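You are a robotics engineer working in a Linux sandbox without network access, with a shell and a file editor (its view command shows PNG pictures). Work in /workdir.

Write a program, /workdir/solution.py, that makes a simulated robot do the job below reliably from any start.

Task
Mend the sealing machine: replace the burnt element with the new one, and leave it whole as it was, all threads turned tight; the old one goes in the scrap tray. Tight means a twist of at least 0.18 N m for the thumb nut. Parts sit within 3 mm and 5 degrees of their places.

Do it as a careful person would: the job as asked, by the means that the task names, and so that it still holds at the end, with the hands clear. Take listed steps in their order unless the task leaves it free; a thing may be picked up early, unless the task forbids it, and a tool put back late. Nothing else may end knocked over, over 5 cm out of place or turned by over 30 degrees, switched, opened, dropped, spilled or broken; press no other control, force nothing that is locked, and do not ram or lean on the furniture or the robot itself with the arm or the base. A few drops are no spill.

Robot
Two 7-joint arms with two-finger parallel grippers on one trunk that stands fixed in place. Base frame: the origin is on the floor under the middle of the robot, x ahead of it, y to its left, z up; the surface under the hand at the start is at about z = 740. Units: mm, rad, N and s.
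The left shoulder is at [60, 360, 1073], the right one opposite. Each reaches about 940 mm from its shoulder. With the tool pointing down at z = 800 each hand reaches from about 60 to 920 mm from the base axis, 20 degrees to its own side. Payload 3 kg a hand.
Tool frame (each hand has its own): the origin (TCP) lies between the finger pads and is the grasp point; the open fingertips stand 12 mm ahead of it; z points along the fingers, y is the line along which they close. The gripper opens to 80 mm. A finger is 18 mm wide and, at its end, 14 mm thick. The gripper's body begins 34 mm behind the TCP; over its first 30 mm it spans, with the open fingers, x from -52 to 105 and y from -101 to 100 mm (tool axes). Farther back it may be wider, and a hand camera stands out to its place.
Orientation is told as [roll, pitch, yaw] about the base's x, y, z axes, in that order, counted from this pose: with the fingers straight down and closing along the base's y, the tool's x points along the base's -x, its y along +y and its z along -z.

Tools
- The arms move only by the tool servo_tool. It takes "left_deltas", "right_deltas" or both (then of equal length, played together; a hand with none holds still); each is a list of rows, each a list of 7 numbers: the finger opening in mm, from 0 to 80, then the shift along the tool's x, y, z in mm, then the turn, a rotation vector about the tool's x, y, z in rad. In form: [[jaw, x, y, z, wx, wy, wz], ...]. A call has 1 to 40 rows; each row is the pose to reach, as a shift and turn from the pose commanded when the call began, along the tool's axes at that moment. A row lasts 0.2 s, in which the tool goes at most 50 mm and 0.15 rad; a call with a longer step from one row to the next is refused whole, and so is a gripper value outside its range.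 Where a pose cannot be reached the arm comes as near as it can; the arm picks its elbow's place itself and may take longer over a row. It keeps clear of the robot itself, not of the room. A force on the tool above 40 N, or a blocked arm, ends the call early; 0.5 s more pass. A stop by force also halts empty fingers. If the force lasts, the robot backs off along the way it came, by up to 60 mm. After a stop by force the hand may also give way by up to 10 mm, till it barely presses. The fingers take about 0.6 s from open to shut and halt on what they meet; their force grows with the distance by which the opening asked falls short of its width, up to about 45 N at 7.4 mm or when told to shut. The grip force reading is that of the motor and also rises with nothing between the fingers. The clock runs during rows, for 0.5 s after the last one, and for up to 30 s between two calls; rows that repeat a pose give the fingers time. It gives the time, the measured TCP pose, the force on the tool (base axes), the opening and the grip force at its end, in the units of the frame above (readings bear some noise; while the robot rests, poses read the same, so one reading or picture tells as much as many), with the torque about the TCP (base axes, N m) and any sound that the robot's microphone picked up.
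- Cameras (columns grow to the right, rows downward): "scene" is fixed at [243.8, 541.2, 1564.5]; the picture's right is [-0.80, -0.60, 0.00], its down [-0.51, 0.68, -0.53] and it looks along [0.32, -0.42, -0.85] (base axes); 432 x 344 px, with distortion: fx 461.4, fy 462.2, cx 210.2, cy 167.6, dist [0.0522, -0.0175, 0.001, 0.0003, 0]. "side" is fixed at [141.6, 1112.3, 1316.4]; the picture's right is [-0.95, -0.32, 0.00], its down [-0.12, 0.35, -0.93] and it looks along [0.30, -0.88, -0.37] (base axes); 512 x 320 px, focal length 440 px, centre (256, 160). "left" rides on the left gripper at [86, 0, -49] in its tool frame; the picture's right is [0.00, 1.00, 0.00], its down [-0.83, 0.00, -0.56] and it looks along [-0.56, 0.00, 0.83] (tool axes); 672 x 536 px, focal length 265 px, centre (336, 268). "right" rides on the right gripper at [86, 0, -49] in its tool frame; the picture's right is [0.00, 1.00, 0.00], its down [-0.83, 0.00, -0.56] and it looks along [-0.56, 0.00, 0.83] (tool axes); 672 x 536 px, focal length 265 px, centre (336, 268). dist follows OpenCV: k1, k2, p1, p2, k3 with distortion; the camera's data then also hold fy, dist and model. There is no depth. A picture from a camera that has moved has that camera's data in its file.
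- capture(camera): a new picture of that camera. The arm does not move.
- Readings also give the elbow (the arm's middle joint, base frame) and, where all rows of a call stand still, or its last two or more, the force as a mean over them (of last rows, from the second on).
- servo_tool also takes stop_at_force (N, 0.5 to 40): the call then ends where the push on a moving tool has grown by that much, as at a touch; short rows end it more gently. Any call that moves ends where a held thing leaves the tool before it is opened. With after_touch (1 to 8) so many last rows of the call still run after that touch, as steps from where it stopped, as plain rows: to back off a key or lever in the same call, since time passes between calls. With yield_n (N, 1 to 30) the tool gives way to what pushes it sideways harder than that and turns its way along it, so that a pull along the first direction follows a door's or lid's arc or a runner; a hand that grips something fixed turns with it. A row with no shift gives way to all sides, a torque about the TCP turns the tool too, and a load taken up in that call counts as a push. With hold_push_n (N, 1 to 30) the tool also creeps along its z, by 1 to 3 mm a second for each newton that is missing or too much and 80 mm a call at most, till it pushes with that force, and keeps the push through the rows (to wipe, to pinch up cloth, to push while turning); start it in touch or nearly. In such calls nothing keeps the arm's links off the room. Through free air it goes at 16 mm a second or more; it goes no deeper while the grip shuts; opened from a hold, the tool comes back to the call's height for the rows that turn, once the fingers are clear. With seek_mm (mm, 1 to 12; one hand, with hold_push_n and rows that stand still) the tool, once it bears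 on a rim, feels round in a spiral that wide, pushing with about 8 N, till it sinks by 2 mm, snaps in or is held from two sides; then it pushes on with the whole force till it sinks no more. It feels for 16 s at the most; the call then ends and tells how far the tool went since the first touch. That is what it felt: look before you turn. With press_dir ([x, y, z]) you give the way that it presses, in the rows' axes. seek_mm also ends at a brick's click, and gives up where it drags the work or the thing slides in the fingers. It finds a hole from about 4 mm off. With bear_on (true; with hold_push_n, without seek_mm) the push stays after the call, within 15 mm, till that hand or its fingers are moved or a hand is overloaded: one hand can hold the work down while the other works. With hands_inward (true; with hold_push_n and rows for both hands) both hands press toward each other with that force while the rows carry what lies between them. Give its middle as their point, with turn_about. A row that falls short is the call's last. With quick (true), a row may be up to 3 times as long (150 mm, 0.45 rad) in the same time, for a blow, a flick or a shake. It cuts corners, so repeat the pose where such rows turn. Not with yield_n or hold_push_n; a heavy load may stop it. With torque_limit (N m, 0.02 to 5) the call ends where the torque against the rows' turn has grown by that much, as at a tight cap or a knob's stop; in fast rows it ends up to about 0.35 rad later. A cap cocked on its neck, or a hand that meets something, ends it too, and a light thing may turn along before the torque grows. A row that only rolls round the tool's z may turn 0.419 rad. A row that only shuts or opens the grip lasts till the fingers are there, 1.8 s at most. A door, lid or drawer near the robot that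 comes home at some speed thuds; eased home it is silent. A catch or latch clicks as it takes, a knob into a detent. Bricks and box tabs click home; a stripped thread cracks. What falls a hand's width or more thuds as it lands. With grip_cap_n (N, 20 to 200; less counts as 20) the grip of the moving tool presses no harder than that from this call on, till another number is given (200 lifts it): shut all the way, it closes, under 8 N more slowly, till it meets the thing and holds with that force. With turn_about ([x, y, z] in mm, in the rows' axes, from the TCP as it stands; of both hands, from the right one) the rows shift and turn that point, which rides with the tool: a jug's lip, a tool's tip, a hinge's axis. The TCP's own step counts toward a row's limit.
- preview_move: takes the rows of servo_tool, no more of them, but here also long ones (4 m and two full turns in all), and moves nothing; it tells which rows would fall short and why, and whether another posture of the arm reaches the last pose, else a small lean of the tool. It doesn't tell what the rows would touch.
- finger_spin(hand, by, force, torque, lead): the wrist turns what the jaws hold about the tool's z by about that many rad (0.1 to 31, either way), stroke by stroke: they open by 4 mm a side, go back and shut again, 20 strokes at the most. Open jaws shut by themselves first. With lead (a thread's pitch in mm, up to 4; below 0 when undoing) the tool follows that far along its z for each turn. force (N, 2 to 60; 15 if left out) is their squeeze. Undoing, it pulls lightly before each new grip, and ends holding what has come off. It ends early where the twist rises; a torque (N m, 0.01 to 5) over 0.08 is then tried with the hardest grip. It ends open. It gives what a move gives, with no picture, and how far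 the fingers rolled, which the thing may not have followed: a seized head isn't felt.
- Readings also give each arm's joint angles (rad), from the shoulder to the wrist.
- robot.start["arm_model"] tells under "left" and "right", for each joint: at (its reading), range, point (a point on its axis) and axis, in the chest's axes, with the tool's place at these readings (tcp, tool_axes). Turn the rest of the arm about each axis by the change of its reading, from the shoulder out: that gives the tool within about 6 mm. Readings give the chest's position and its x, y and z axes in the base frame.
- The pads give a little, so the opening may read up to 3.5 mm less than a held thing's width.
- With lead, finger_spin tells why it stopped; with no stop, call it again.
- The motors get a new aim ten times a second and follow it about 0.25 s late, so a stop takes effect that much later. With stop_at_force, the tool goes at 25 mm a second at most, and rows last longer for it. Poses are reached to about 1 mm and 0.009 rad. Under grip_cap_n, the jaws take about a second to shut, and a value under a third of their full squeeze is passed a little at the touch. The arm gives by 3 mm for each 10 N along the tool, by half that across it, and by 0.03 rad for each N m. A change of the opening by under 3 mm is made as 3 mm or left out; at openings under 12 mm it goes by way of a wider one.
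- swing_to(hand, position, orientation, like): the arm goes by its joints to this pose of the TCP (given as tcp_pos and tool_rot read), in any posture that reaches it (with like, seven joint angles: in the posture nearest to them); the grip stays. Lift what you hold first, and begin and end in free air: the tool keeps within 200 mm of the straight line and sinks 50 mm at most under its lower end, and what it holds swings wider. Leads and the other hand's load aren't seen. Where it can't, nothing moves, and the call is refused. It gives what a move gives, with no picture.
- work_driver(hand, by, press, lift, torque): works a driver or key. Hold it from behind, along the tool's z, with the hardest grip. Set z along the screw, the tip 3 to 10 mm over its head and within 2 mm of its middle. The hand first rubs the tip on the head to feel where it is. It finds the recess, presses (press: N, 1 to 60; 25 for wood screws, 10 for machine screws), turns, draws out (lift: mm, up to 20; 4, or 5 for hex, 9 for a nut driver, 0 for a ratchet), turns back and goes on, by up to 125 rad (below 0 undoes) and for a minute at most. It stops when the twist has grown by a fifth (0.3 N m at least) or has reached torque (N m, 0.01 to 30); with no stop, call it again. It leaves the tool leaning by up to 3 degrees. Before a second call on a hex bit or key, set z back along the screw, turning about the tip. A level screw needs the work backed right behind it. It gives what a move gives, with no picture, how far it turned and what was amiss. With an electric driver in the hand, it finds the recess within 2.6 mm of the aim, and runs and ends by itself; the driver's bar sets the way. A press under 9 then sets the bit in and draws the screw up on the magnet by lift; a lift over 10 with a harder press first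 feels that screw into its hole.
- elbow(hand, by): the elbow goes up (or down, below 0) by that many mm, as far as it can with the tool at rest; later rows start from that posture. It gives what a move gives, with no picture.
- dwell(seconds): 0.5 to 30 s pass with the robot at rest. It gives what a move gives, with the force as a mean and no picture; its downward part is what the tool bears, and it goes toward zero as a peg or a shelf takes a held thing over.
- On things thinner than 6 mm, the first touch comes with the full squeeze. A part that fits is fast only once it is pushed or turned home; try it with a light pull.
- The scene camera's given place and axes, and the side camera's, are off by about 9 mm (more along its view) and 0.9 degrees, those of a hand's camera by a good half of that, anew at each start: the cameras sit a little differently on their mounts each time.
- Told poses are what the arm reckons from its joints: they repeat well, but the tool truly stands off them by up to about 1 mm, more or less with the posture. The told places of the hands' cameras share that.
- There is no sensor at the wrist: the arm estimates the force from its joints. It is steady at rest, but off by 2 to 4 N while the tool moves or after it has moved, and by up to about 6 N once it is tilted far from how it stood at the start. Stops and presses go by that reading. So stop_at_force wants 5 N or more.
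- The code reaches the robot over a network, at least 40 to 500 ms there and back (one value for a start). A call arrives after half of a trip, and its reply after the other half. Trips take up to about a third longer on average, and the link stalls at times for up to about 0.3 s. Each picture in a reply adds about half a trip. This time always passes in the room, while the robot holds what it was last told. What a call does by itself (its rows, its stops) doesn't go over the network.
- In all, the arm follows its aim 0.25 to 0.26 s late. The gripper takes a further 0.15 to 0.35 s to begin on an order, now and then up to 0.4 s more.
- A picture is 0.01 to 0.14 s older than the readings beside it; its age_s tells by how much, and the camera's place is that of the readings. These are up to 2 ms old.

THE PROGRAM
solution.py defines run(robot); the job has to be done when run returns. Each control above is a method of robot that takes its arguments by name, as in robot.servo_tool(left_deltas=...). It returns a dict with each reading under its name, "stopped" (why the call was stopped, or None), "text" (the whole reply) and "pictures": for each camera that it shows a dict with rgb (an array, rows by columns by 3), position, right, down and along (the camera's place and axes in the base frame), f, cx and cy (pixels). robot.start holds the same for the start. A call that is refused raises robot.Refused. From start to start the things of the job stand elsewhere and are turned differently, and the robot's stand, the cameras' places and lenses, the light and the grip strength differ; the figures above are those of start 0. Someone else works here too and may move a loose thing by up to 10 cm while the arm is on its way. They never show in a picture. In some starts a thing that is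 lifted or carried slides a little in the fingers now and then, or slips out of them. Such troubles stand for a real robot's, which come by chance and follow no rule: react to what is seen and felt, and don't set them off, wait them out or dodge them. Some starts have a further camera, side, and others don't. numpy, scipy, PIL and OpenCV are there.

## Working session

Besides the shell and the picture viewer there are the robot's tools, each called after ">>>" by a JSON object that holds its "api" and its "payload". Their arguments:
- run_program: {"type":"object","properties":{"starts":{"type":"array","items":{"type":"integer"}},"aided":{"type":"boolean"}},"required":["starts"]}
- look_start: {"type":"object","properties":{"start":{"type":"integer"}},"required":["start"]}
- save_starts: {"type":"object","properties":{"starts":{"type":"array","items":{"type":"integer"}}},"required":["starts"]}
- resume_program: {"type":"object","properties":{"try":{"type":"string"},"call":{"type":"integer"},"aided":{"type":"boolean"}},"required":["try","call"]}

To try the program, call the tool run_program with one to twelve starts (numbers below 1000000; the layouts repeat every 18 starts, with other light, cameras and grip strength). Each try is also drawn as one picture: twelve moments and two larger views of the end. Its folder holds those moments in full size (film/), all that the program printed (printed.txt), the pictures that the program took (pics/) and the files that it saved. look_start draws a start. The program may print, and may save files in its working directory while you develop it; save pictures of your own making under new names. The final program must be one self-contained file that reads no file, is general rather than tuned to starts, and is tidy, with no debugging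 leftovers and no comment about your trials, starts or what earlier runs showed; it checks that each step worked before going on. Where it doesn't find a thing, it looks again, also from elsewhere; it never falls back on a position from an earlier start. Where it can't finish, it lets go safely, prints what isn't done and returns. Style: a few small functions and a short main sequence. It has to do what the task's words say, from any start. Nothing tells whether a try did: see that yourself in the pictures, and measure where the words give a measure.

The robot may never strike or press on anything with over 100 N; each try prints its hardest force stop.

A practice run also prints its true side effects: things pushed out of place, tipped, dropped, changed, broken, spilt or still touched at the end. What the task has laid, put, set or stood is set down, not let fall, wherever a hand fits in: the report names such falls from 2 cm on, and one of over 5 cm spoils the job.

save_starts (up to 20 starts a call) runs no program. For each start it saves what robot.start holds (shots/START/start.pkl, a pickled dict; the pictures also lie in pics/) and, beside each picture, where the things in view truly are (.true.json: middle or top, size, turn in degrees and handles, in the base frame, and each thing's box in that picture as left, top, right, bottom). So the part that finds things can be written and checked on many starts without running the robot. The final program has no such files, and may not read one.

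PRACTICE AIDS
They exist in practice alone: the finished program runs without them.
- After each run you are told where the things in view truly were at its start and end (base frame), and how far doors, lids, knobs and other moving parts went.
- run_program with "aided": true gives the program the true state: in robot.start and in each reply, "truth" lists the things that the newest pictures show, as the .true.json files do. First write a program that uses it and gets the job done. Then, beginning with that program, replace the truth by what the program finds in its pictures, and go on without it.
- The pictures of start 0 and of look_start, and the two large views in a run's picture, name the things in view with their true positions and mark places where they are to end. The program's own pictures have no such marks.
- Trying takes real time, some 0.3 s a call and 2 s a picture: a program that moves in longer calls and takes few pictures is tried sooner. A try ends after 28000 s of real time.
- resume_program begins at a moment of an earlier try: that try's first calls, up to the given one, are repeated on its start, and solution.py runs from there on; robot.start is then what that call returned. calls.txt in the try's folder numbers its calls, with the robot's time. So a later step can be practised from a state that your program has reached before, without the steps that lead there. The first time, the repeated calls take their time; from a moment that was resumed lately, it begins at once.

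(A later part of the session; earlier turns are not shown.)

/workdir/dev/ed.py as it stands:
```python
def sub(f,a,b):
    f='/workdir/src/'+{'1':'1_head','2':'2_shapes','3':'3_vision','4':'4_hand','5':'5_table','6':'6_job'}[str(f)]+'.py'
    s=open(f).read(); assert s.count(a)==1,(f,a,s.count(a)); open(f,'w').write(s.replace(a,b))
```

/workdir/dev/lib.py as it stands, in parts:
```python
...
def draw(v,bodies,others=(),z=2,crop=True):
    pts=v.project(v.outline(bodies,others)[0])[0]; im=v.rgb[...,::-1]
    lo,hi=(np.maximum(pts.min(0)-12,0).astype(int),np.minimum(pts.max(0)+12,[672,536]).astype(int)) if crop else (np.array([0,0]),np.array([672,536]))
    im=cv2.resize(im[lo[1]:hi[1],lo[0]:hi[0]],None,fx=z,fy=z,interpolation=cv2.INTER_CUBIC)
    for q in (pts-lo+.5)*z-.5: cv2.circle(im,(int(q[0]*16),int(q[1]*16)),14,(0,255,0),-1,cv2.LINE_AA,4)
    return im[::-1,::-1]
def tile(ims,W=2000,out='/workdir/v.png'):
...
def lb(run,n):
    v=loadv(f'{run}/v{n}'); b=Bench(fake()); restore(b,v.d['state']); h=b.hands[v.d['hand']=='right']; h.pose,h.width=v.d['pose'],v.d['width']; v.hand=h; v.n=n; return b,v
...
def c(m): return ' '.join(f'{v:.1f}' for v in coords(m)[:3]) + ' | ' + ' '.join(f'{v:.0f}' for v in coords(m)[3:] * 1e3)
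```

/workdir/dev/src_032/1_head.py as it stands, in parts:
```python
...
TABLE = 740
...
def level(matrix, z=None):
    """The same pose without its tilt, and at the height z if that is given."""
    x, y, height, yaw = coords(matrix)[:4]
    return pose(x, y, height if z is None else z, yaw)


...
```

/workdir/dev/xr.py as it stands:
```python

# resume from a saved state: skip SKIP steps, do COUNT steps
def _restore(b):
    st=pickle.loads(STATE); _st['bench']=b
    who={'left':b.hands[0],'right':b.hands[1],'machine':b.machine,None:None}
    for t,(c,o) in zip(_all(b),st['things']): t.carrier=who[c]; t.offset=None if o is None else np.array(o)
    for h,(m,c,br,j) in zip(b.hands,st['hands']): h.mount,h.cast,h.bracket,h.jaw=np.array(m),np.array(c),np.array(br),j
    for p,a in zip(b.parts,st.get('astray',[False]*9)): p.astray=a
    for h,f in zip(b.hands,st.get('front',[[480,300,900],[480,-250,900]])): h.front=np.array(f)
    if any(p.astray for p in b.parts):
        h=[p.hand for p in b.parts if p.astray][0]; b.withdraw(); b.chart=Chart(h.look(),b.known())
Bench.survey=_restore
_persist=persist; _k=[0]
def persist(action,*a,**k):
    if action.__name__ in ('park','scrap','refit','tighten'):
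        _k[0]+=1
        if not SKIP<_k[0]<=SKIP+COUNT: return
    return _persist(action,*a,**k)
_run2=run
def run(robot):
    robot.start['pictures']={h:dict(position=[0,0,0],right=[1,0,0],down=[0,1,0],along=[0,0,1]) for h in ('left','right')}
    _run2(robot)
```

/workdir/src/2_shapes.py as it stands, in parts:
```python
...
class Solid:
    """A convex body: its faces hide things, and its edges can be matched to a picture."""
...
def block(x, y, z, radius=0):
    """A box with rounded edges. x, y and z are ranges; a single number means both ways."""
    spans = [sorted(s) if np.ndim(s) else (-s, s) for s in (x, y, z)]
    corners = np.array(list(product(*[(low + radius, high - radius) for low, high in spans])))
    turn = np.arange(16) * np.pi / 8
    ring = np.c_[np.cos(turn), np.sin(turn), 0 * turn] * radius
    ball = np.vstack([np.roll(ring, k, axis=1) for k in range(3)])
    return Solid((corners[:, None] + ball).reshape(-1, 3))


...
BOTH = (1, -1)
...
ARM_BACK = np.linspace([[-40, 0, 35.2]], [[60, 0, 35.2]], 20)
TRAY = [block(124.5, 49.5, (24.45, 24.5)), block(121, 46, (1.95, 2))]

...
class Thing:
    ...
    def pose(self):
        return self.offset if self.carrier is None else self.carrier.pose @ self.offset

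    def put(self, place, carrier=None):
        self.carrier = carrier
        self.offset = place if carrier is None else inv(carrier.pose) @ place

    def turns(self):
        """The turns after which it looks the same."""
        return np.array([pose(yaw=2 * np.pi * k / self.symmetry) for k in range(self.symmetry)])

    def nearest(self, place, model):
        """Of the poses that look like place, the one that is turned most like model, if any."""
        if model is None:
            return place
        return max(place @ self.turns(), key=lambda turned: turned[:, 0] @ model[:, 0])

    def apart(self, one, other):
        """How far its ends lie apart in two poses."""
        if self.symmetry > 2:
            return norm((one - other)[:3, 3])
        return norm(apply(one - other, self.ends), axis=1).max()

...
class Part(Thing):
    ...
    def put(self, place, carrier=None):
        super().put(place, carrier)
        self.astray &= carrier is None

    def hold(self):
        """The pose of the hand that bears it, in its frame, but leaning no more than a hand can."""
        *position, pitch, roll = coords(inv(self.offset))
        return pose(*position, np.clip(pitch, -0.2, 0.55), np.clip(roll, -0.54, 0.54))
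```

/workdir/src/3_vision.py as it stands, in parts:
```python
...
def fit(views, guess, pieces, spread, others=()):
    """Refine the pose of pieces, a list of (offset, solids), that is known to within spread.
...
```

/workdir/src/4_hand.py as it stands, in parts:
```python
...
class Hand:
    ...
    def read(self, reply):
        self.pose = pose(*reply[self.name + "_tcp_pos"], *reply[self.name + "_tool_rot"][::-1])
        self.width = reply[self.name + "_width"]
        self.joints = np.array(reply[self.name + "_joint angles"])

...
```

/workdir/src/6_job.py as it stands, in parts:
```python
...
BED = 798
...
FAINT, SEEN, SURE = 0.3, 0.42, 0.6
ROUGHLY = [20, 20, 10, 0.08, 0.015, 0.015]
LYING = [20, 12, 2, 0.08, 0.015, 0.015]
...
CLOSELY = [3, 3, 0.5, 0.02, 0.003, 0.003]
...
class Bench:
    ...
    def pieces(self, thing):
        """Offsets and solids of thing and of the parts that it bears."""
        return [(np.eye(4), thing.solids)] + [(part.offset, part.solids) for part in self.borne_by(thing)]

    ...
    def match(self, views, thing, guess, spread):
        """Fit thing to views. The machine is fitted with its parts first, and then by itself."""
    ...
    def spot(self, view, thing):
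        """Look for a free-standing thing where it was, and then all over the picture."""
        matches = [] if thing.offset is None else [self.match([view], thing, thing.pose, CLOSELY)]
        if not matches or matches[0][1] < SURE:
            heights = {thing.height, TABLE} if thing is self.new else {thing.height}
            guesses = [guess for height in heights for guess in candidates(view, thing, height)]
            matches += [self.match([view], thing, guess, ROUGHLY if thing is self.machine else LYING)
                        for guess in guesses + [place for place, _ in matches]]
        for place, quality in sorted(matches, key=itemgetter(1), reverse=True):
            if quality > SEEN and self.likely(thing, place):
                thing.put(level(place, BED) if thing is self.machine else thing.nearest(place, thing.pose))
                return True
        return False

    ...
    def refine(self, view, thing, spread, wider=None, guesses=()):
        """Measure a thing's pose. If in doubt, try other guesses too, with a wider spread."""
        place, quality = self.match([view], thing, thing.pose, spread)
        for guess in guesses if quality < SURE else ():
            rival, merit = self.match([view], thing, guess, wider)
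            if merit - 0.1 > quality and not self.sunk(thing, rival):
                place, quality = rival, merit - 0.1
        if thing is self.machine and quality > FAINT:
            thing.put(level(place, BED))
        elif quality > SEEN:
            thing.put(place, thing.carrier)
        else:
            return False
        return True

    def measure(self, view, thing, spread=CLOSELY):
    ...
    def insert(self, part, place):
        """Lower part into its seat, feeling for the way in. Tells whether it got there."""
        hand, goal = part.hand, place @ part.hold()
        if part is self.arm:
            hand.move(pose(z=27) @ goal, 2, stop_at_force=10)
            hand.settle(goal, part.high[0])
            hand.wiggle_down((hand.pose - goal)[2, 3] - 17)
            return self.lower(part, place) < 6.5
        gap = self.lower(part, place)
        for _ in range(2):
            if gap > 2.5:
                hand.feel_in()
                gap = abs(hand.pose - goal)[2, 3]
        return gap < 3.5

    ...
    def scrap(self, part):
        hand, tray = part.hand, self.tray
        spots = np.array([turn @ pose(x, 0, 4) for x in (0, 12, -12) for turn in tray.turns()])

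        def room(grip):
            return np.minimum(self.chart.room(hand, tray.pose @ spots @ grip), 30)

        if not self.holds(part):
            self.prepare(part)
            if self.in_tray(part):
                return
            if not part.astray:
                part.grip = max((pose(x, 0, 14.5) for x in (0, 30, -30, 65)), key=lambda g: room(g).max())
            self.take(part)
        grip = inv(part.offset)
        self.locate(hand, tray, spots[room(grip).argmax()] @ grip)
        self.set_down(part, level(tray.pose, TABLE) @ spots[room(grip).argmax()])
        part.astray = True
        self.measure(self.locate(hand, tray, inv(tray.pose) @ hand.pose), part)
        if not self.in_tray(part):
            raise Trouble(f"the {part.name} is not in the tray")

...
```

```bash
cd /workdir; cat dev/ed.py; cat dev/lib.py; cat /tmp/a.py; cat dev/patch.py; cat dev/res.sh; ls runs | tail -20
```

```text
def sub(f,a,b):
    f='/workdir/src/'+{'1':'1_head','2':'2_shapes','3':'3_vision','4':'4_hand','5':'5_table','6':'6_job'}[str(f)]+'.py'
    s=open(f).read(); assert s.count(a)==1,(f,a,s.count(a)); open(f,'w').write(s.replace(a,b))
import sys,glob,pickle,types
for f in sorted(glob.glob('/workdir/src/[1-6]_*.py')): exec(compile(open(f).read(),f,'exec'))
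np.set_printoptions(suppress=True,precision=2,linewidth=170)
S=np.array([1,1,1,1e3,1e3,1e3])
def loadv(f,mount=np.eye(4),w=80,cast=(0,0)):
    d=pickle.load(open('/workdir/runs/'+f+'.pkl','rb'))
    P=d['pose'] if 'pose' in d else np.block([[d['R']@np.diag([-1,1,-1]),d['p'][:,None]],[0,0,0,1]])
    h=types.SimpleNamespace(pose=P,width=d.get('width',w),mount=d.get('mount',mount),cast=np.array(d.get('cast',cast),float))
    if d['pic']['rgb'].ndim<3: d['pic']['rgb']=cv2.imdecode(d['pic']['rgb'],1)
    v=View(d['pic'],h); v.truth=d.get('truth'); v.d=d; return v
def draw(v,bodies,others=(),z=2,crop=True):
    pts=v.project(v.outline(bodies,others)[0])[0]; im=v.rgb[...,::-1]
    lo,hi=(np.maximum(pts.min(0)-12,0).astype(int),np.minimum(pts.max(0)+12,[672,536]).astype(int)) if crop else (np.array([0,0]),np.array([672,536]))
    im=cv2.resize(im[lo[1]:hi[1],lo[0]:hi[0]],None,fx=z,fy=z,interpolation=cv2.INTER_CUBIC)
    for q in (pts-lo+.5)*z-.5: cv2.circle(im,(int(q[0]*16),int(q[1]*16)),14,(0,255,0),-1,cv2.LINE_AA,4)
    return im[::-1,::-1]
def tile(ims,W=2000,out='/workdir/v.png'):
    rows=[];cur=[];w=0
    for im in ims:
        if w+im.shape[1]>W and cur: rows.append(cur); cur=[]; w=0
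        cur.append(im); w+=im.shape[1]
    rows.append(cur); W=max(sum(i.shape[1] for i in r) for r in rows); o_=[]
    for r in rows:
        h=max(i.shape[0] for i in r); o=np.zeros((h,W,3),np.uint8); x=0
        for i in r: o[:i.shape[0],x:x+i.shape[1]]=i; x+=i.shape[1]
        o_.append(o)
    cv2.imwrite(out,np.vstack(o_))
def tr(v,name): return [t for t in v.truth if t['name']==name and 'centre' in t]
WHOLE=[(pose(),MACHINE),(pose(),COVER),(pose(z=2),FRAME),(pose(117,0,5),NUT),(pose(-117,0,5),NUT),(pose(z=13,yaw=np.pi),ARM)]
def fake():
    d={}
    for h in ('left','right'): d.update({h+'_tcp_pos':[400,0,1000],h+'_tool_rot':[0,0,0],h+'_width':80,h+'_wrist_torque':[0,0,0],h+'_joint angles':[0]*7})
    d['pictures']={h:dict(position=[0,0,0],right=[1,0,0],down=[0,1,0],along=[0,0,1]) for h in ('left','right')}
    return types.SimpleNamespace(start=d)
def allof(b): return [b.machine,b.tray,b.rest,*b.parts]
def restore(b,st):
    who={'left':b.hands[0],'right':b.hands[1],'machine':b.machine,None:None}
    for t,(c,o) in zip(allof(b),st['things']): t.carrier=who[c]; t.offset=None if o is None else np.array(o)
    b.old.grip=np.array(st['grip'])
    for h,(m,c,br,j) in zip(b.hands,st['hands']): h.mount,h.cast,h.bracket,h.jaw=np.array(m),np.array(c),np.array(br),j
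def lb(run,n):
    v=loadv(f'{run}/v{n}'); b=Bench(fake()); restore(b,v.d['state']); h=b.hands[v.d['hand']=='right']; h.pose,h.width=v.d['pose'],v.d['width']; v.hand=h; v.n=n; return b,v
def show(b,v,things,z=1,crop=False):
    return draw(v,[(t.pose,t.solids) for t in things],[(t.pose,t.solids) for t in b.known() if t not in things],z=z,crop=crop)
def c(m): return ' '.join(f'{v:.1f}' for v in coords(m)[:3]) + ' | ' + ' '.join(f'{v:.0f}' for v in coords(m)[3:] * 1e3)
import os; os.environ['OMP_NUM_THREADS']='1'; os.environ['OPENBLAS_NUM_THREADS']='1'
exec(open('/workdir/dev/lib.py').read())
import re
models={'now':TRAY,'rim':TRAY[:1],'rim2':[TRAY[0],block(122,47,(24.45,24.5))],'rim3':[block(124.8,49.8,(24.45,24.5)),block(122.8,47.8,(24.45,24.5))],'out':[block(124.8,49.8,(23.45,23.5))]}
R=[]
for d in sorted(glob.glob('/workdir/runs/03[24]_*')):
    run=d.split('/')[-1]; L=open(d+'/log.txt').read(); L=L[L.find('== park'):]
    for n in sorted({int(m) for m in re.findall(r'FIT v(\d+) scrap tray s3',L)})[:3]:
        b,v=lb(run,n); t=[t for t in v.truth if t['name']=='scrap tray' and 'centre' in t][0]
        row=[]
        for k,m in models.items():
            b.tray.solids=m; p,q=b.match([v],b.tray,b.tray.pose,CLOSELY); row.append([q,*(inv(p)@np.r_[t['centre'],1])[:2],b.match([v],b.tray,b.tray.pose@pose(35),CLOSELY)[1]])
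        R.append(row)
R=np.array(R); print(len(R),list(models)); print(np.percentile(R[:,:,0],[0,5,25,50],axis=0)); print('err',np.abs(R[:,:,1:3]).max(0).T); print('false',np.percentile(R[:,:,3],[50,90,100],axis=0))


# ---- development logging
import pickle, time, traceback
np.set_printoptions(suppress=True, precision=2, linewidth=200)
_S = np.array([1, 1, 1, 1e3, 1e3, 1e3]); _st = dict(n=0, calls=0, t=0, bench=None)
def _log(*a):
    with open('log.txt', 'a') as f: print(*a, file=f)
def _c(m): return ' '.join(f'{v:.1f}' for v in coords(m)[:3]) + ' | ' + ' '.join(f'{v:.0f}' for v in coords(m)[3:] * 1e3)
class _Robot:
    def __init__(s, r): s.r, s.start, s.Refused = r, r.start, r.Refused
    def servo_tool(s, **k):
        o = s.r.servo_tool(**k); _st['calls'] += 1; _st['t'] = o['time']; h = 'left' if 'left_deltas' in k else 'right'
        x = [l for l in o['text'].split('\n') if not l.startswith(('left', 'right', 'chest', 'time', 'stops so far', 'head pan'))]
        _log(f"  c{_st['calls']} t{o['time']:.0f} {h[0]} n{len(k[h+'_deltas'])}", {a: b for a, b in k.items() if 'deltas' not in a} or '', o[h+'_tcp_pos'], o[h+'_tool_rot'][::-1], 'w', o[h+'_width'], 'F', o[h+'_force'], 'Tz', o[h+'_wrist_torque'][2], 'j3', o[h+'_joint angles'][2], 'ey', round(o[h+'_elbow'][1]), ('X ' + ' '.join(x)[:200]) if ''.join(x) else '')
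        return o
    def swing_to(s, **k):
        h = k['hand']
        try: o = s.r.swing_to(**k)
        except s.Refused as e: _log('!! REFUSED swing', k, e); raise
        _st['calls'] += 1
        x = [l for l in o['text'].split('\n') if not l.startswith(('left', 'right', 'chest', 'time', 'stops so far', 'head pan'))]
        _log(f"  c{_st['calls']} t{o['time']:.0f} {h[0]} swing", o[h+'_tcp_pos'], 'j3', o[h+'_joint angles'][2], 'ey', round(o[h+'_elbow'][1]), ('X ' + ' '.join(x)[:200]) if ''.join(x) else ''); return o
    def finger_spin(s, **k):
        o = s.r.finger_spin(**k); _st['calls'] += 1; h = k['hand']
        x = [l for l in o['text'].split('\n') if not l.startswith(('left', 'right', 'chest', 'time', 'stops so far', 'head pan'))]
        _log(f"  c{_st['calls']} t{o['time']:.0f} {h[0]} spin", o[h+'_tcp_pos'], o[h+'_tool_rot'][2], 'X ' + ' '.join(x)[:200]); return o
    def dwell(s, **k): _st['calls'] += 1; return s.r.dwell(**k)
    def capture(s, **k):
        o = s.r.capture(**k); _st['calls'] += 1; _st['truth'] = o.get('truth'); return o
_look = Hand.look
def look(self):
    v = _look(self); _st['n'] += 1; v.n = _st['n']; b = _st['bench']
    pic = dict(rgb=cv2.imencode('.png', v.rgb)[1], f=v.focal, cx=v.centre[0], cy=v.centre[1], position=v.told[:3, 3], right=v.told[:3, 0], down=v.told[:3, 1], along=v.told[:3, 2])
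    pickle.dump(dict(pic=pic, pose=self.pose, width=self.width, mount=self.mount, cast=self.cast, truth=_st['truth'], hand=self.name, state=_state(b)), open(f'v{v.n}.pkl', 'wb'))
    _log(f"LOOK v{v.n} c{_st['calls']} {self.name}", _c(self.pose)); return v
Hand.look = look
def _all(b): return [b.machine, b.tray, b.rest, *b.parts]
def _state(b):
    return dict(things=[(None if t.carrier is None else t.carrier.name, None if t.offset is None else t.offset.tolist()) for t in _all(b)], grip=b.old.grip.tolist(), astray=[p.astray for p in b.parts], front=[h.front.tolist() for h in b.hands],
                hands=[(h.mount.tolist(), list(map(float, h.cast)), h.bracket.tolist(), float(h.jaw)) for h in b.hands])
_fit = fit
def fit(views, guess, pieces, spread, others=()):
    p, q = _fit(views, guess, pieces, spread, others); view = views[0]
    if spread is FALLEN or (spread is SLID or spread is ASKEW) and q < .6: return p, q
    name = [t.name for t in _all(_st['bench']) if t.solids is pieces[0][1]][-1]
    _log(f"   FIT v{view.n} {name} s{spread[0]:.0f} q{q:.2f} at", _c(p), ' d', _c(inv(guess) @ p)); return p, q
def _traced(name):
    f = getattr(Bench, name)
    def g(self, *a):
        _st['bench'] = self
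        _log(f"== {name} {getattr(a[0], 'name', '') if a else ''} c{_st['calls']} t{_st['t']:.0f} cpu{time.process_time():.0f}")
        if name in ('park', 'scrap', 'refit', 'tighten'): pickle.dump(_state(self), open(f"s{_st['calls']}.pkl", 'wb'))
        try: return f(self, *a)
        except Trouble as e: _log('!! TROUBLE', name, e); raise
        finally:
            if a and isinstance(a[0], Part) and a[0].offset is not None: _log('   ->', name, getattr(a[0].carrier, 'name', None), _c(a[0].offset))
    g.__name__ = name; setattr(Bench, name, g)
for _n in 'survey calibrate park scrap refit take tighten retrieve set_down'.split(): _traced(_n)
_run = run
def run(robot):
    try: _run(_Robot(robot))
    except Exception: _log(traceback.format_exc()); raise
    _log('END', _st['t'], _st['calls'], time.process_time())
# usage: res.sh statefile skip count [extra.py]
cd /workdir; cat src/[1-6]_*.py dev/patch.py > solution.py; python3 -c "print('STATE =',repr(open('$1','rb').read())); print('SKIP, COUNT = $2, $3')" >> solution.py; cat dev/xr.py $4 >> solution.py; python3 -c "import solution"
029_start10
030_start10
031_start10
032_start22
032_start23
032_start25
032_start28
032_start29
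032_start30
033_start25
034_start34
034_start35
034_start36
034_start37
034_start38
034_start39
034_start40
034_start41
034_start42
034_start43
```

```bash
cd /workdir; python3 - <<'E'
s=open('/tmp/a.py').read()
s=s.replace("b,v=lb(run,n); t=[t for t in v.truth if t['name']=='scrap tray' and 'centre' in t][0]","b,v=lb(run,n); t=[t for t in (v.truth or []) if t['name']=='scrap tray' and 'centre' in t]\n        if not t: continue\n        t=t[0]")
open('/tmp/a.py','w').write(s)
E
time python3 /tmp/a.py
```

```text
29 ['now', 'rim', 'rim2', 'rim3', 'out']
[[0.18 0.11 0.25 0.21 0.1 ]
 [0.19 0.39 0.46 0.48 0.33]
 [0.49 0.61 0.56 0.53 0.59]
 [0.53 0.75 0.61 0.6  0.76]]
err [[15.57 17.   17.07 17.01 16.99]
 [ 1.76  2.8   1.7   1.86  2.83]]
false [[0.24 0.28 0.24 0.26 0.26]
 [0.31 0.42 0.34 0.41 0.42]
 [0.46 0.65 0.48 0.45 0.65]]
real	0m28.072s
user	0m26.834s
sys	0m0.848s
```

```bash
cd /workdir; cat >> /tmp/a.py <<'E'
E
python3 - <<'E'
s=open('/tmp/a.py').read()
s=s.replace("R.append(row)","R.append(row); print(run,n,np.array(row)[:,0],np.array(row)[2,1:3],c(inv(b.tray.pose)@b.hands[1].pose))")
s=s.replace("'rim3':[block(124.8,49.8,(24.45,24.5)),block(122.8,47.8,(24.45,24.5))]","'rim3':[TRAY[0],block(121.5,46.5,(24.45,24.5))]")
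open('/tmp/a.py','w').write(s)
E
python3 /tmp/a.py
```

```text
032_start23 56 [0.51 0.65 0.6  0.65 0.64] [0.54 1.16] -0.1 0.7 160.2 | 4 -1 -15
032_start23 59 [0.49 0.84 0.74 0.52 0.84] [0.95 0.54] 1.7 0.2 163.2 | -3 9 -16
032_start25 63 [0.56 0.76 0.63 0.53 0.76] [-2.64  0.03] -77.2 -1.5 158.7 | -3138 8 -4
032_start25 66 [0.48 0.28 0.25 0.22 0.28] [17.07  0.44] -76.7 -1.3 158.3 | -3139 0 3
032_start25 72 [0.63 0.87 0.63 0.6  0.8 ] [ 1.91 -0.82] -40.5 -1.4 162.1 | -3133 -7 -4
032_start28 56 [0.49 0.62 0.7  0.55 0.6 ] [0.9  0.09] -1.7 0.3 159.3 | -4 -8 2
032_start28 59 [0.59 0.82 0.73 0.6  0.83] [1.72 1.16] -1.2 3.0 162.9 | -5 -2 -9
032_start30 62 [0.45 0.57 0.47 0.51 0.58] [0.28 1.61] 42.1 -1.6 161.0 | -0 -0 2
032_start30 65 [0.61 0.86 0.67 0.57 0.85] [1.58 1.  ] 40.7 1.1 159.3 | 2 -3 2
034_start34 50 [0.51 0.72 0.62 0.5  0.67] [0.22 0.46] -1.4 -0.1 159.5 | -7 -3 -1
034_start34 53 [0.47 0.11 0.74 0.59 0.1 ] [0.48 0.6 ] -1.4 1.3 162.2 | -9 -0 -8
034_start35 50 [0.58 0.67 0.57 0.49 0.78] [0.87 1.24] 11.5 -1.6 160.0 | -1 -0 8
034_start35 53 [0.62 0.85 0.55 0.4  0.42] [-1.1  1.7] -0.3 2.2 162.2 | -7 5 -9
034_start36 50 [0.53 0.57 0.47 0.49 0.57] [1.2  0.41] 62.9 -0.3 160.4 | -1 0 3
034_start36 53 [0.59 0.91 0.61 0.58 0.9 ] [-1.84  1.11] 50.9 1.2 163.2 | 0 -4 -5
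034_start37 50 [0.56 0.75 0.56 0.47 0.76] [-0.3   0.66] 75.8 -1.4 159.8 | -2 -1 3
034_start37 53 [0.65 0.84 0.63 0.53 0.86] [0.19 0.82] 76.6 0.0 159.4 | -16 -2 3
034_start38 50 [0.25 0.63 0.62 0.22 0.62] [ 1.3  -0.69] 0.5 0.2 161.4 | -3139 -3 3
034_start38 52 [0.21 0.57 0.59 0.39 0.64] [ 1.17 -0.52] 0.1 1.2 159.7 | 3137 -5 -2
034_start39 50 [0.5  0.57 0.45 0.45 0.57] [-0.25  0.99] 77.7 -0.5 160.0 | 4 3 -8
034_start39 53 [0.73 0.91 0.59 0.59 0.91] [-1.9   0.37] 76.3 -4.3 162.5 | -1 -4 9
034_start40 50 [0.18 0.61 0.5  0.49 0.59] [-0.22 -0.92] -0.8 2.4 161.3 | 3136 -1 12
034_start40 52 [0.18 0.61 0.49 0.57 0.51] [-0.48 -0.87] 0.0 1.5 160.9 | -3141 -6 9
034_start41 50 [0.5  0.82 0.62 0.51 0.83] [3.6  1.12] -0.6 1.5 160.8 | -3140 -2 10
034_start41 53 [0.61 0.94 0.63 0.62 0.94] [ 2.32 -0.61] -2.1 2.6 162.0 | 3136 13 12
034_start42 50 [0.5  0.61 0.61 0.43 0.6 ] [ 0.42 -0.65] -1.8 0.4 159.5 | -4 0 1
034_start42 53 [0.67 0.84 0.74 0.65 0.84] [ 0.45 -0.2 ] -11.3 0.7 162.6 | 1 8 1
034_start43 50 [0.57 0.77 0.61 0.46 0.81] [-2.47  0.73] -77.7 0.0 158.8 | 3137 6 -7
034_start43 53 [0.6  0.86 0.66 0.56 0.88] [-2.56  0.84] -78.0 -1.0 158.8 | -3140 -3 -4
29 ['now', 'rim', 'rim2', 'rim3', 'out']
[[0.18 0.11 0.25 0.22 0.1 ]
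 [0.19 0.39 0.46 0.29 0.33]
 [0.49 0.61 0.56 0.47 0.59]
 [0.53 0.75 0.61 0.52 0.76]]
err [[15.57 17.   17.07 16.97 16.99]
 [ 1.76  2.8   1.7   2.27  2.83]]
false [[0.24 0.28 0.24 0.22 0.26]
 [0.31 0.42 0.34 0.33 0.42]
 [0.46 0.65 0.48 0.42 0.65]]
```

```bash
cd /workdir; cat > /tmp/b.py <<'E'
exec(open('/workdir/dev/lib.py').read())
ims=[]
for run,n in ('034_start38',50),('034_start34',53),('032_start25',66),('034_start40',50):
    b,v=lb(run,n); b.tray.solids=[TRAY[0],block(122,47,(24.45,24.5))]
    p,q=b.match([v],b.tray,b.tray.pose,CLOSELY)
    print([ {k:t[k] for k in t if k in('centre','size','turn')} for t in v.truth if t['name']=='scrap tray'],c(p),q)
    ims+=[np.ascontiguousarray(v.rgb[::-1,::-1,::-1]),draw(v,[(p,b.tray.solids)],z=1,crop=False)]
tile(ims,W=1400)
E
python3 /tmp/b.py
```

```text
[{'size': [90.0, 240.0]}, {'centre': [656.0, -251.0, 752.0], 'size': [100.0, 250.0, 25.0]}] 657.2 -251.8 739.7 | 3091 -2 1 0.6255280427523813
[{'size': [90.0, 240.0]}, {'centre': [620.0, -250.0, 752.0], 'size': [100.0, 250.0, 25.0]}] 619.7 -250.6 737.5 | 231 -1 7 0.736204287243897
[{'size': [90.0, 240.0]}, {'centre': [513.0, -224.0, 752.0], 'size': [100.0, 250.0, 25.0]}] 530.0 -224.0 741.6 | 3114 -2 -1 0.25441928603431474
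[{'size': [90.0, 240.0]}, {'centre': [650.0, -236.0, 752.0], 'size': [100.0, 250.0, 25.0]}] 649.5 -237.0 739.2 | 2933 -2 9 0.4952181012735836
```

View /workdir/v.png

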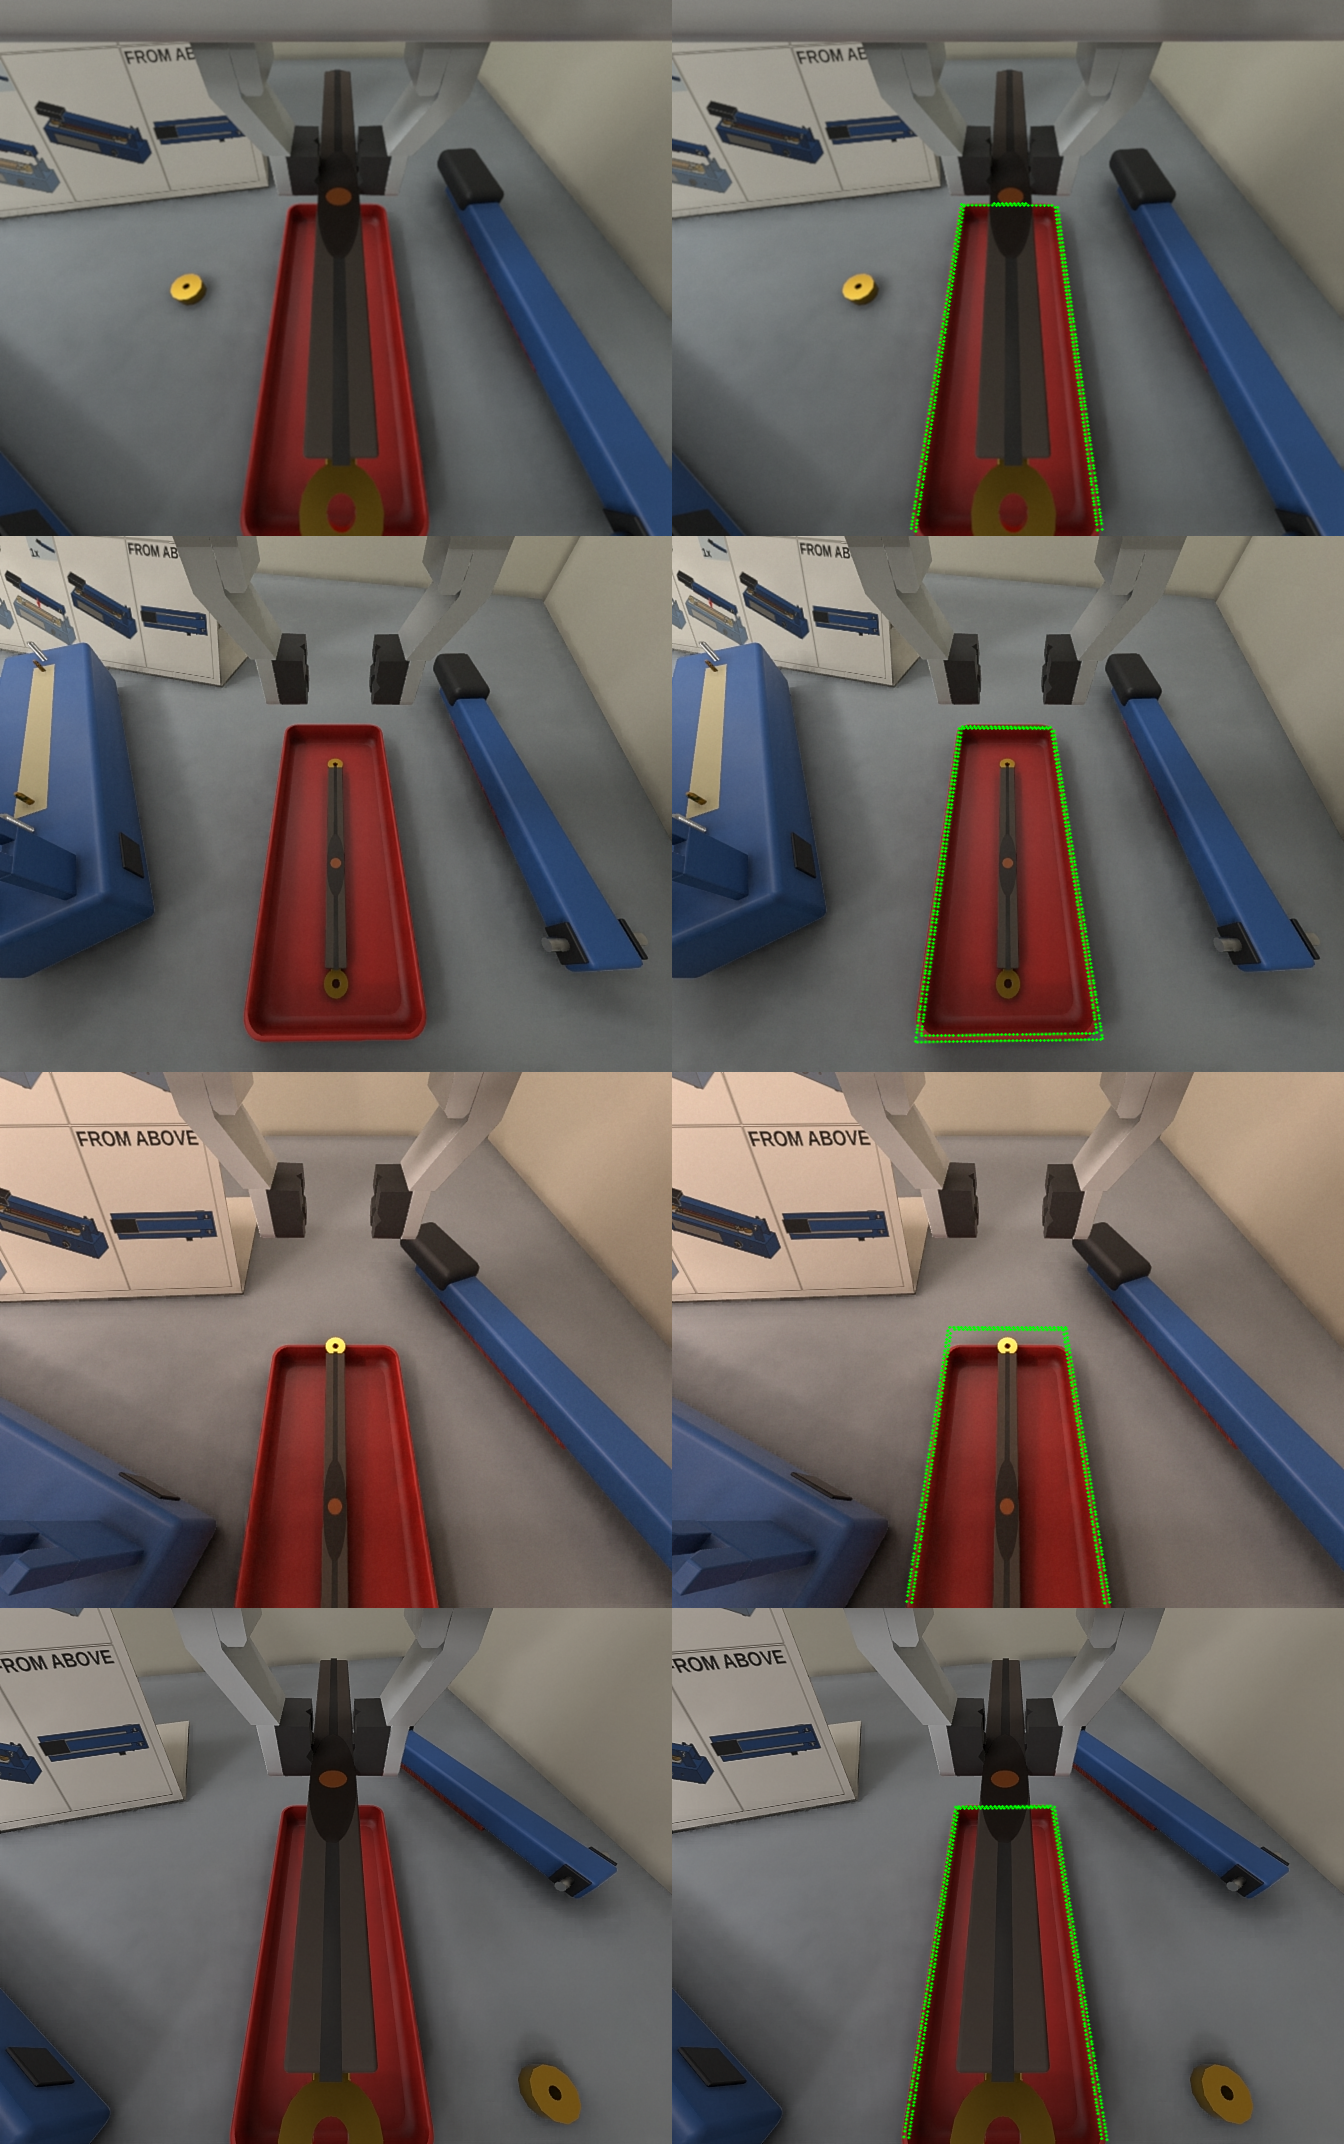

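```bash
cd /workdir; cat > /tmp/a.py <<'E'
import os; os.environ['OMP_NUM_THREADS']='1'; os.environ['OPENBLAS_NUM_THREADS']='1'
exec(open('/workdir/dev/lib.py').read())
import re
def rim(x,y,z,r=9):
    a=np.arange(16)*np.pi/8
    return Solid([(sx*(x-r)+r*np.cos(t),sy*(y-r)+r*np.sin(t),h) for sx in BOTH for sy in BOTH for t in a for h in (z-.05,z)])
models={'a':[rim(124.5,49.5,24.5)],'b':[rim(125,50,24)],'c':[rim(125,50,23)],'d':[rim(124.8,49.8,23.5)],'e':[rim(124.8,49.8,23.5),rim(122.2,47.2,23.5,7)],'f':[rim(125,50,23.5),rim(122,47,23.5,7)],'g':[block(124.8,49.8,(23.45,23.5))]}
R=[]
for d in sorted(glob.glob('/workdir/runs/03[24]_*')):
    run=d.split('/')[-1]; L=open(d+'/log.txt').read()
    for n in sorted({int(m) for m in re.findall(r'FIT v(\d+) scrap tray s',L)})[:4]:
        b,v=lb(run,n); t=[t for t in (v.truth or []) if t['name']=='scrap tray' and 'centre' in t]
        if not t: continue
        t=t[0]; row=[]
        if b.tray.offset is None: b.spot(v,b.tray)
        g=level(b.tray.pose,TABLE); g[:2,3]=t['centre'][:2]
        for k,m in models.items():
            b.tray.solids=m; p,q=b.match([v],b.tray,g,CLOSELY); row.append([q,*(inv(p)@np.r_[t['centre'],1])[:2],max(b.match([v],b.tray,g@pose(s),CLOSELY)[1] for s in (35,-35,20,-20))])
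        R.append(row)
R=np.array(R); print(len(R),list(models)); print(np.percentile(R[:,:,0],[0,5,25,50],axis=0)); print('err',np.abs(R[:,:,1:3]).max(0).T); print('false',np.percentile(R[:,:,3],[50,90,100],axis=0))
E
time python3 /tmp/a.py
```

```text
42 ['a', 'b', 'c', 'd', 'e', 'f', 'g']
[[0.41 0.39 0.5  0.56 0.46 0.47 0.47]
 [0.6  0.6  0.63 0.6  0.49 0.51 0.58]
 [0.65 0.71 0.69 0.65 0.56 0.53 0.62]
 [0.71 0.79 0.76 0.72 0.61 0.56 0.67]]
err [[4.55 3.96 3.77 4.04 3.27 3.48 4.08]
 [2.81 2.53 2.51 2.83 2.69 2.76 2.84]]
false [[0.42 0.46 0.45 0.44 0.39 0.37 0.44]
 [0.67 0.78 0.71 0.68 0.51 0.5  0.7 ]
 [0.73 0.86 0.79 0.74 0.57 0.66 0.74]]
real	2m17.409s
user	2m12.348s
sys	0m2.628s
```

```bash
cd /workdir; cp -r src dev/src_034; cat > /tmp/e.py <<'E'
exec(open('/workdir/dev/ed.py').read())
sub(2,'''    spans = [sorted(s) if np.ndim(s) else (-s, s) for s in (x, y, z)]
    corners = np.array(list(product(*[(low + radius, high - radius) for low, high in spans])))
    turn = np.arange(16) * np.pi / 8
    ring = np.c_[np.cos(turn), np.sin(turn), 0 * turn] * radius
    ball = np.vstack([np.roll(ring, k, axis=1) for k in range(3)])
''','''    spans = np.array([sorted(s) if np.ndim(s) else (-s, s) for s in (x, y, z)])
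    radii = np.minimum(radius, np.ptp(spans, axis=1) / 2)
    corners = np.array(list(product(*spans + np.c_[radii, -radii])))
    turn = np.arange(16) * np.pi / 8
    ring = np.c_[np.cos(turn), np.sin(turn), 0 * turn]
    ball = np.vstack([np.roll(ring, k, axis=1) for k in range(3)]) * radii
''')
sub(2,"TRAY = [block(124.5, 49.5, (24.45, 24.5)), block(121, 46, (1.95, 2))]","TRAY = [block(124.8, 49.8, (23.4, 23.5), 9)]")
sub(2,'''    def turns(self):''','''    def seen_at(self, place):
        self.put(level(self.nearest(place, self.pose), self.height))

    def turns(self):''')
sub(2,'''    def hold(self):''','''    def seen_at(self, place):
        self.put(self.nearest(place, self.pose), self.carrier)

    def hold(self):''')
sub(6,'''            matches += [self.match([view], thing, guess, ROUGHLY if thing is self.machine else LYING)
                        for guess in guesses + [place for place, _ in matches]]
''','''            for guess in guesses + [place for place, _ in matches]:
                matches.append(fit([view], guess, self.pieces(thing), ROUGHLY) if thing is self.machine
                               else self.match([view], thing, guess, LYING))
''')
sub(6,'''                thing.put(level(place, BED) if thing is self.machine else thing.nearest(place, thing.pose))
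''','''                thing.seen_at(place)
''')
sub(6,'''        if thing is self.machine and quality > FAINT:
            thing.put(level(place, BED))
        elif quality > SEEN:
            thing.put(place, thing.carrier)
        else:
            return False
        return True
''','''        seen = quality > (FAINT if thing is self.machine else SEEN)
        if seen:
            thing.seen_at(place)
        return seen
''')
sub(6,"level(tray.pose, TABLE) @ spots","tray.pose @ spots")
E
python3 /tmp/e.py; sh dev/build.sh; python3 - <<'E'
s=open('/tmp/a.py').read()
import re
s=re.sub(r"models=.*","models={'new':TRAY}",s,1)
s=s.replace("max(b.match([v],b.tray,g@pose(s),CLOSELY)[1] for s in (35,-35,20,-20))","max(q2*(b.tray.apart(p2,p)>8) for p2,q2 in [b.match([v],b.tray,g@pose(s),CLOSELY) for s in (35,-35,20,-20)])")
open('/tmp/a.py','w').write(s)
E
python3 /tmp/a.py; cat dev/t9.py; diff dev/src_032/6_job.py src/6_job.py | head -80
```

```text
42 ['new']
[[0.38]
 [0.5 ]
 [0.65]
 [0.69]]
err [[3.61]
 [2.31]]
false [[0.46]
 [0.68]
 [0.75]]
import os; os.environ['OMP_NUM_THREADS']='1'; os.environ['OPENBLAS_NUM_THREADS']='1'
exec(open('/workdir/dev/lib.py').read())
import re
from multiprocessing import Pool
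cv2.setNumThreads(1)
def one(a):
    run,n=a
    b,v=lb(run,n); m=b.machine
    t=[t for t in (v.truth or []) if 'machine' in t['name'] and 'centre' in t]
    if not t: return None
    out=[]
    ex=lambda p: (inv(level(p))@np.r_[t[0]['centre'],1])[:2]
    p0,q0=fit([v],m.pose,b.pieces(m)[:1],CLOSELY,b.bodies(m)); out.append([*ex(p0),q0])
    p1,q1=fit([v],m.pose,b.pieces(m),CLOSELY); out.append([*ex(p1),q1])
    for sx in (.4,.8):
        p2,q2=fit([v],level(p1,BED),b.pieces(m)[:1],[sx,1.5,0.5,0.01,0.003,0.003],b.bodies(m)); out.append([*ex(p2),q2])
    return run,n,v.d['hand'][0],len(b.pieces(m)),np.array(out)
jobs=[]
for d in sorted(glob.glob('/workdir/runs/026_*')+glob.glob('/workdir/runs/032_*')):
    run=d.split('/')[-1]
    jobs+=[(run,n) for n in sorted({int(m) for m in re.findall(r'FIT v(\d+) machine s3',open(d+'/log.txt').read())}) if n>12]
with Pool() as P: R=[r for r in P.map(one,jobs) if r]
pickle.dump(R,open('/workdir/dev/R9.pkl','wb'))
A=np.array([r[4] for r in R]); med=np.median(A[:,:,:2],axis=(0,1)); print(len(A),med)
E_=A[:,:,:2]-med
print('rms',np.sqrt((E_**2).mean(0)).T); print('n>1.6',(abs(E_)>1.6).sum(0).T); print('q pct',np.percentile(A[:,:,2],[1,5,25,50],axis=0))
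for r,e,a in zip(R,E_,A):
    if abs(e[:,0]).max()>1.8 or a[2:,2].min()<.45: print(r[:4],e[:,0],a[:,2])
12a13,14
> ACROSS = [0.1, 3, 0.5, 0.02, 0.003, 0.003]
> FINELY = [0.8, 1.5, 0.5, 0.01, 0.003, 0.003]
39c41
<                         pose(-5, 0, 25), 32, leeway=15, symmetry=1)
---
>                         pose(-5, 0, 25), 32, leeway=15, step=-80, symmetry=1)
41c43
<                           pose(z=14.5), 24.6, leeway=0, symmetry=8)
---
>                           pose(z=14.5), 24.6, leeway=0, thread=THREAD, step=40, symmetry=8)
51c53
<             part.carrier, part.offset = self.machine, part.seat @ pose(z=-THREAD * (part in self.nuts))
---
>             part.carrier, part.offset = self.machine, part.home
67c69
<         return [(thing.pose, thing.solids) for thing in self.known() if thing is not but]
---
>         return [(thing.pose, thing.solids) for thing in self.known() if but not in (thing, thing.carrier)]
70,71c72,81
<         """Fit thing to views. The press arm has much the same outline upside down, but shows red."""
<         place, quality = fit(views, guess, self.pieces(thing)[:1], spread, self.bodies(but=thing))
---
>         """Fit thing to views. The machine is fitted with its parts first, and then by itself."""
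>         pieces, others, least = self.pieces(thing), self.bodies(but=thing), 0
>         if thing is self.machine:
>             guess, least = fit(views, guess, pieces, spread, others)
>             others, spread = others + [(guess @ offset, solids) for offset, solids in pieces[1:]], FINELY
>         place, quality = fit(views, guess, pieces[:1], spread, others)
>         return place, 0 if self.mistaken(views, thing, place) else max(quality, least)
> 
>     def mistaken(self, views, thing, place):
>         """Whether it is the thing's twin that lies at place, or the press arm shows its red underside."""
74,75c84,87
<             quality *= 1 - np.mean(seen & COLOURS["red"](*colours))
<         return place, quality
---
>             if np.mean(seen & COLOURS["red"](*colours)) > 0.4:
>                 return True
>         return any(solids is thing.solids and norm((place - where)[:3, 3]) < 10
>                    for where, solids in self.bodies(but=thing))
83,84c95
<         return norm((place - thing.pose)[:2, 3]) < 220 and not any(
<             other.covers(place[:3, 3]) for other in (self.machine, self.tray) if other is not thing)
---
>         return not any(other.covers(place[:3, 3]) for other in (self.machine, self.tray) if other is not thing)
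88,89c99
<         return part.carrier is self.machine and (
<             apply(place, part.ends)[:, 2].min() < BED + part.seat[2, 3] - THREAD * (part in self.nuts) - 2.5)
---
>         return part.carrier is self.machine and place[2, 3] < BED + part.home[2, 3] - 2
97,99c107,109
<             matches += [fit([view], guess, self.pieces(thing), ROUGHLY) if thing is self.machine
<                         else self.match([view], thing, guess, LYING)
<                         for guess in guesses + [place for place, _ in matches]]
---
>             for guess in guesses + [place for place, _ in matches]:
>                 matches.append(fit([view], guess, self.pieces(thing), ROUGHLY) if thing is self.machine
>                                else self.match([view], thing, guess, LYING))
102c112
<                 thing.put(level(place, BED) if thing is self.machine else thing.nearest(place, thing.pose))
---
>                 thing.seen_at(place)
108,115c118,126
<         middle = pose(z=part.high[2] / 2)
<         leans = (0, 0), (0.22, 0), (-0.22, 0), (0, 0.4), (0, -0.4), (0, 0.8), (0, -0.8)
<         guesses = [guess @ middle @ pose(0, 0, 0, 0, *lean) @ inv(middle)
<                    for view, height in product(views, (TABLE, TABLE + 22, TABLE + 44, BED + 9))
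<                    for guess in candidates(view, part, height, 2) for lean in leans
<                    if norm((guess - part.pose)[:2, 3]) < 260]
<         matches = [self.match(views, part, guess, FALLEN) for guess in [part.pose, *guesses]]
<         place, quality = max(matches, key=itemgetter(1))
---
>         middle, matches = pose(z=part.high[2] / 2), []
>         guesses = [guess for view, height in product(views, (TABLE, TABLE + 22, TABLE + 44, BED + 9))
>                    for guess in candidates(view, part, height, 2)]
>         for pitch, roll in (0, 0), (0.22, 0), (-0.22, 0), (0, 0.4), (0, -0.4), (0, 0.8), (0, -0.8):
>             lean = middle @ pose(pitch=pitch, roll=roll) @ inv(middle)
>             matches += [self.match(views, part, guess @ lean, FALLEN) for guess in [part.pose, *guesses]]
>             place, quality = max(matches, key=itemgetter(1))<stdin>:3: DeprecationWarning: 'count' is passed as positional argument
```

```bash
cd /workdir; cat > /tmp/a.py <<'E'
import os; os.environ['OMP_NUM_THREADS']='1'; os.environ['OPENBLAS_NUM_THREADS']='1'
exec(open('/workdir/dev/lib.py').read())
import re
def rim(x,y,z,r=9):
    a=np.arange(16)*np.pi/8
    return Solid([(sx*(x-r)+r*np.cos(t),sy*(y-r)+r*np.sin(t),h) for sx in BOTH for sy in BOTH for t in a for h in (z-.05,z)])
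models={'new':TRAY,'d':[rim(124.8,49.8,23.5)],'b':[block(125,50,(23.6,23.7),9)]}
print([len(m[0].ends) for m in models.values()])
R=[]
for d in sorted(glob.glob('/workdir/runs/03[24]_*')):
    run=d.split('/')[-1]; L=open(d+'/log.txt').read()
    for n in sorted({int(m) for m in re.findall(r'FIT v(\d+) scrap tray s',L)})[:4]:
        b,v=lb(run,n); t=[t for t in (v.truth or []) if t['name']=='scrap tray' and 'centre' in t]
        if not t: continue
        t=t[0]; row=[]
        if b.tray.offset is None: b.spot(v,b.tray)
        g=level(b.tray.pose,TABLE); g[:2,3]=t['centre'][:2]
        for k,m in models.items():
            b.tray.solids=m; row.append([b.match([v],b.tray,g,CLOSELY)[1] for _ in range(3)])
        R.append(row)
        if np.min(row)<.56: print(run,n,np.array(row).ravel())
R=np.array(R); print(len(R),list(models)); print(np.percentile(R,[0,5,25,50],axis=(0,2)))
E
time python3 /tmp/a.py
```

```text
[44, 60, 44]
034_start35 53 [0.81 0.81 0.5  0.79 0.5  0.49 0.5  0.82 0.81]
034_start36 10 [0.45 0.85 0.85 0.88 0.88 0.88 0.82 0.82 0.82]
034_start38 52 [0.6  0.59 0.6  0.57 0.57 0.59 0.4  0.4  0.4 ]
034_start39 10 [0.45 0.45 0.45 0.83 0.83 0.83 0.45 0.45 0.46]
034_start42 10 [0.38 0.38 0.38 0.71 0.73 0.73 0.34 0.34 0.68]
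42 ['new', 'd', 'b']
[[0.38 0.49 0.34]
 [0.46 0.59 0.45]
 [0.65 0.67 0.68]
 [0.7  0.73 0.79]]
real	0m38.299s
user	0m37.067s
sys	0m0.951s
```

```bash
cd /workdir; python3 - <<'E'
s=open('/tmp/a.py').read()
s=s.replace("models={'new':TRAY,'d':[rim(124.8,49.8,23.5)],'b':[block(125,50,(23.6,23.7),9)]}","""def tub(x,y,z,dx,r=9):
    a=np.arange(16)*np.pi/8
    return Solid([(sx*(x-r)+(r-k)*np.cos(t),sy*(y-r)+(r-k)*np.sin(t),h) for sx in BOTH for sy in BOTH for t in a for h,k in ((0,dx),(z,0))])
models={'d':[rim(124.8,49.8,23.5)],'t0':[tub(124.8,49.8,23.7,0)],'t2':[tub(124.8,49.8,23.7,2)],'t4':[tub(124.8,49.8,23.7,4)],'box':[block(124.8,49.8,(0,23.7))],'rbox':[block(125,50,(0,25),3)],'rbox5':[block(125,50,(0,26),5)]}""").replace("range(3)","range(2)").replace("<.56","<.45")
open('/tmp/a.py','w').write(s)
E
time python3 /tmp/a.py
```

```text
[60, 60, 60, 60, 12, 204, 204]
034_start34 10 [0.87 0.88 0.62 0.62 0.83 0.83 0.85 0.85 0.6  0.6  0.42 0.42 0.78 0.77]
034_start37 10 [0.81 0.81 0.6  0.59 0.76 0.76 0.81 0.81 0.59 0.59 0.38 0.38 0.41 0.41]
42 ['d', 't0', 't2', 't4', 'box', 'rbox', 'rbox5']
[[0.48 0.48 0.46 0.46 0.48 0.38 0.41]
 [0.58 0.52 0.58 0.61 0.51 0.55 0.6 ]
 [0.66 0.57 0.67 0.69 0.55 0.61 0.71]
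 [0.73 0.68 0.74 0.74 0.63 0.64 0.8 ]]
real	0m57.474s
user	0m54.833s
sys	0m1.037s
```

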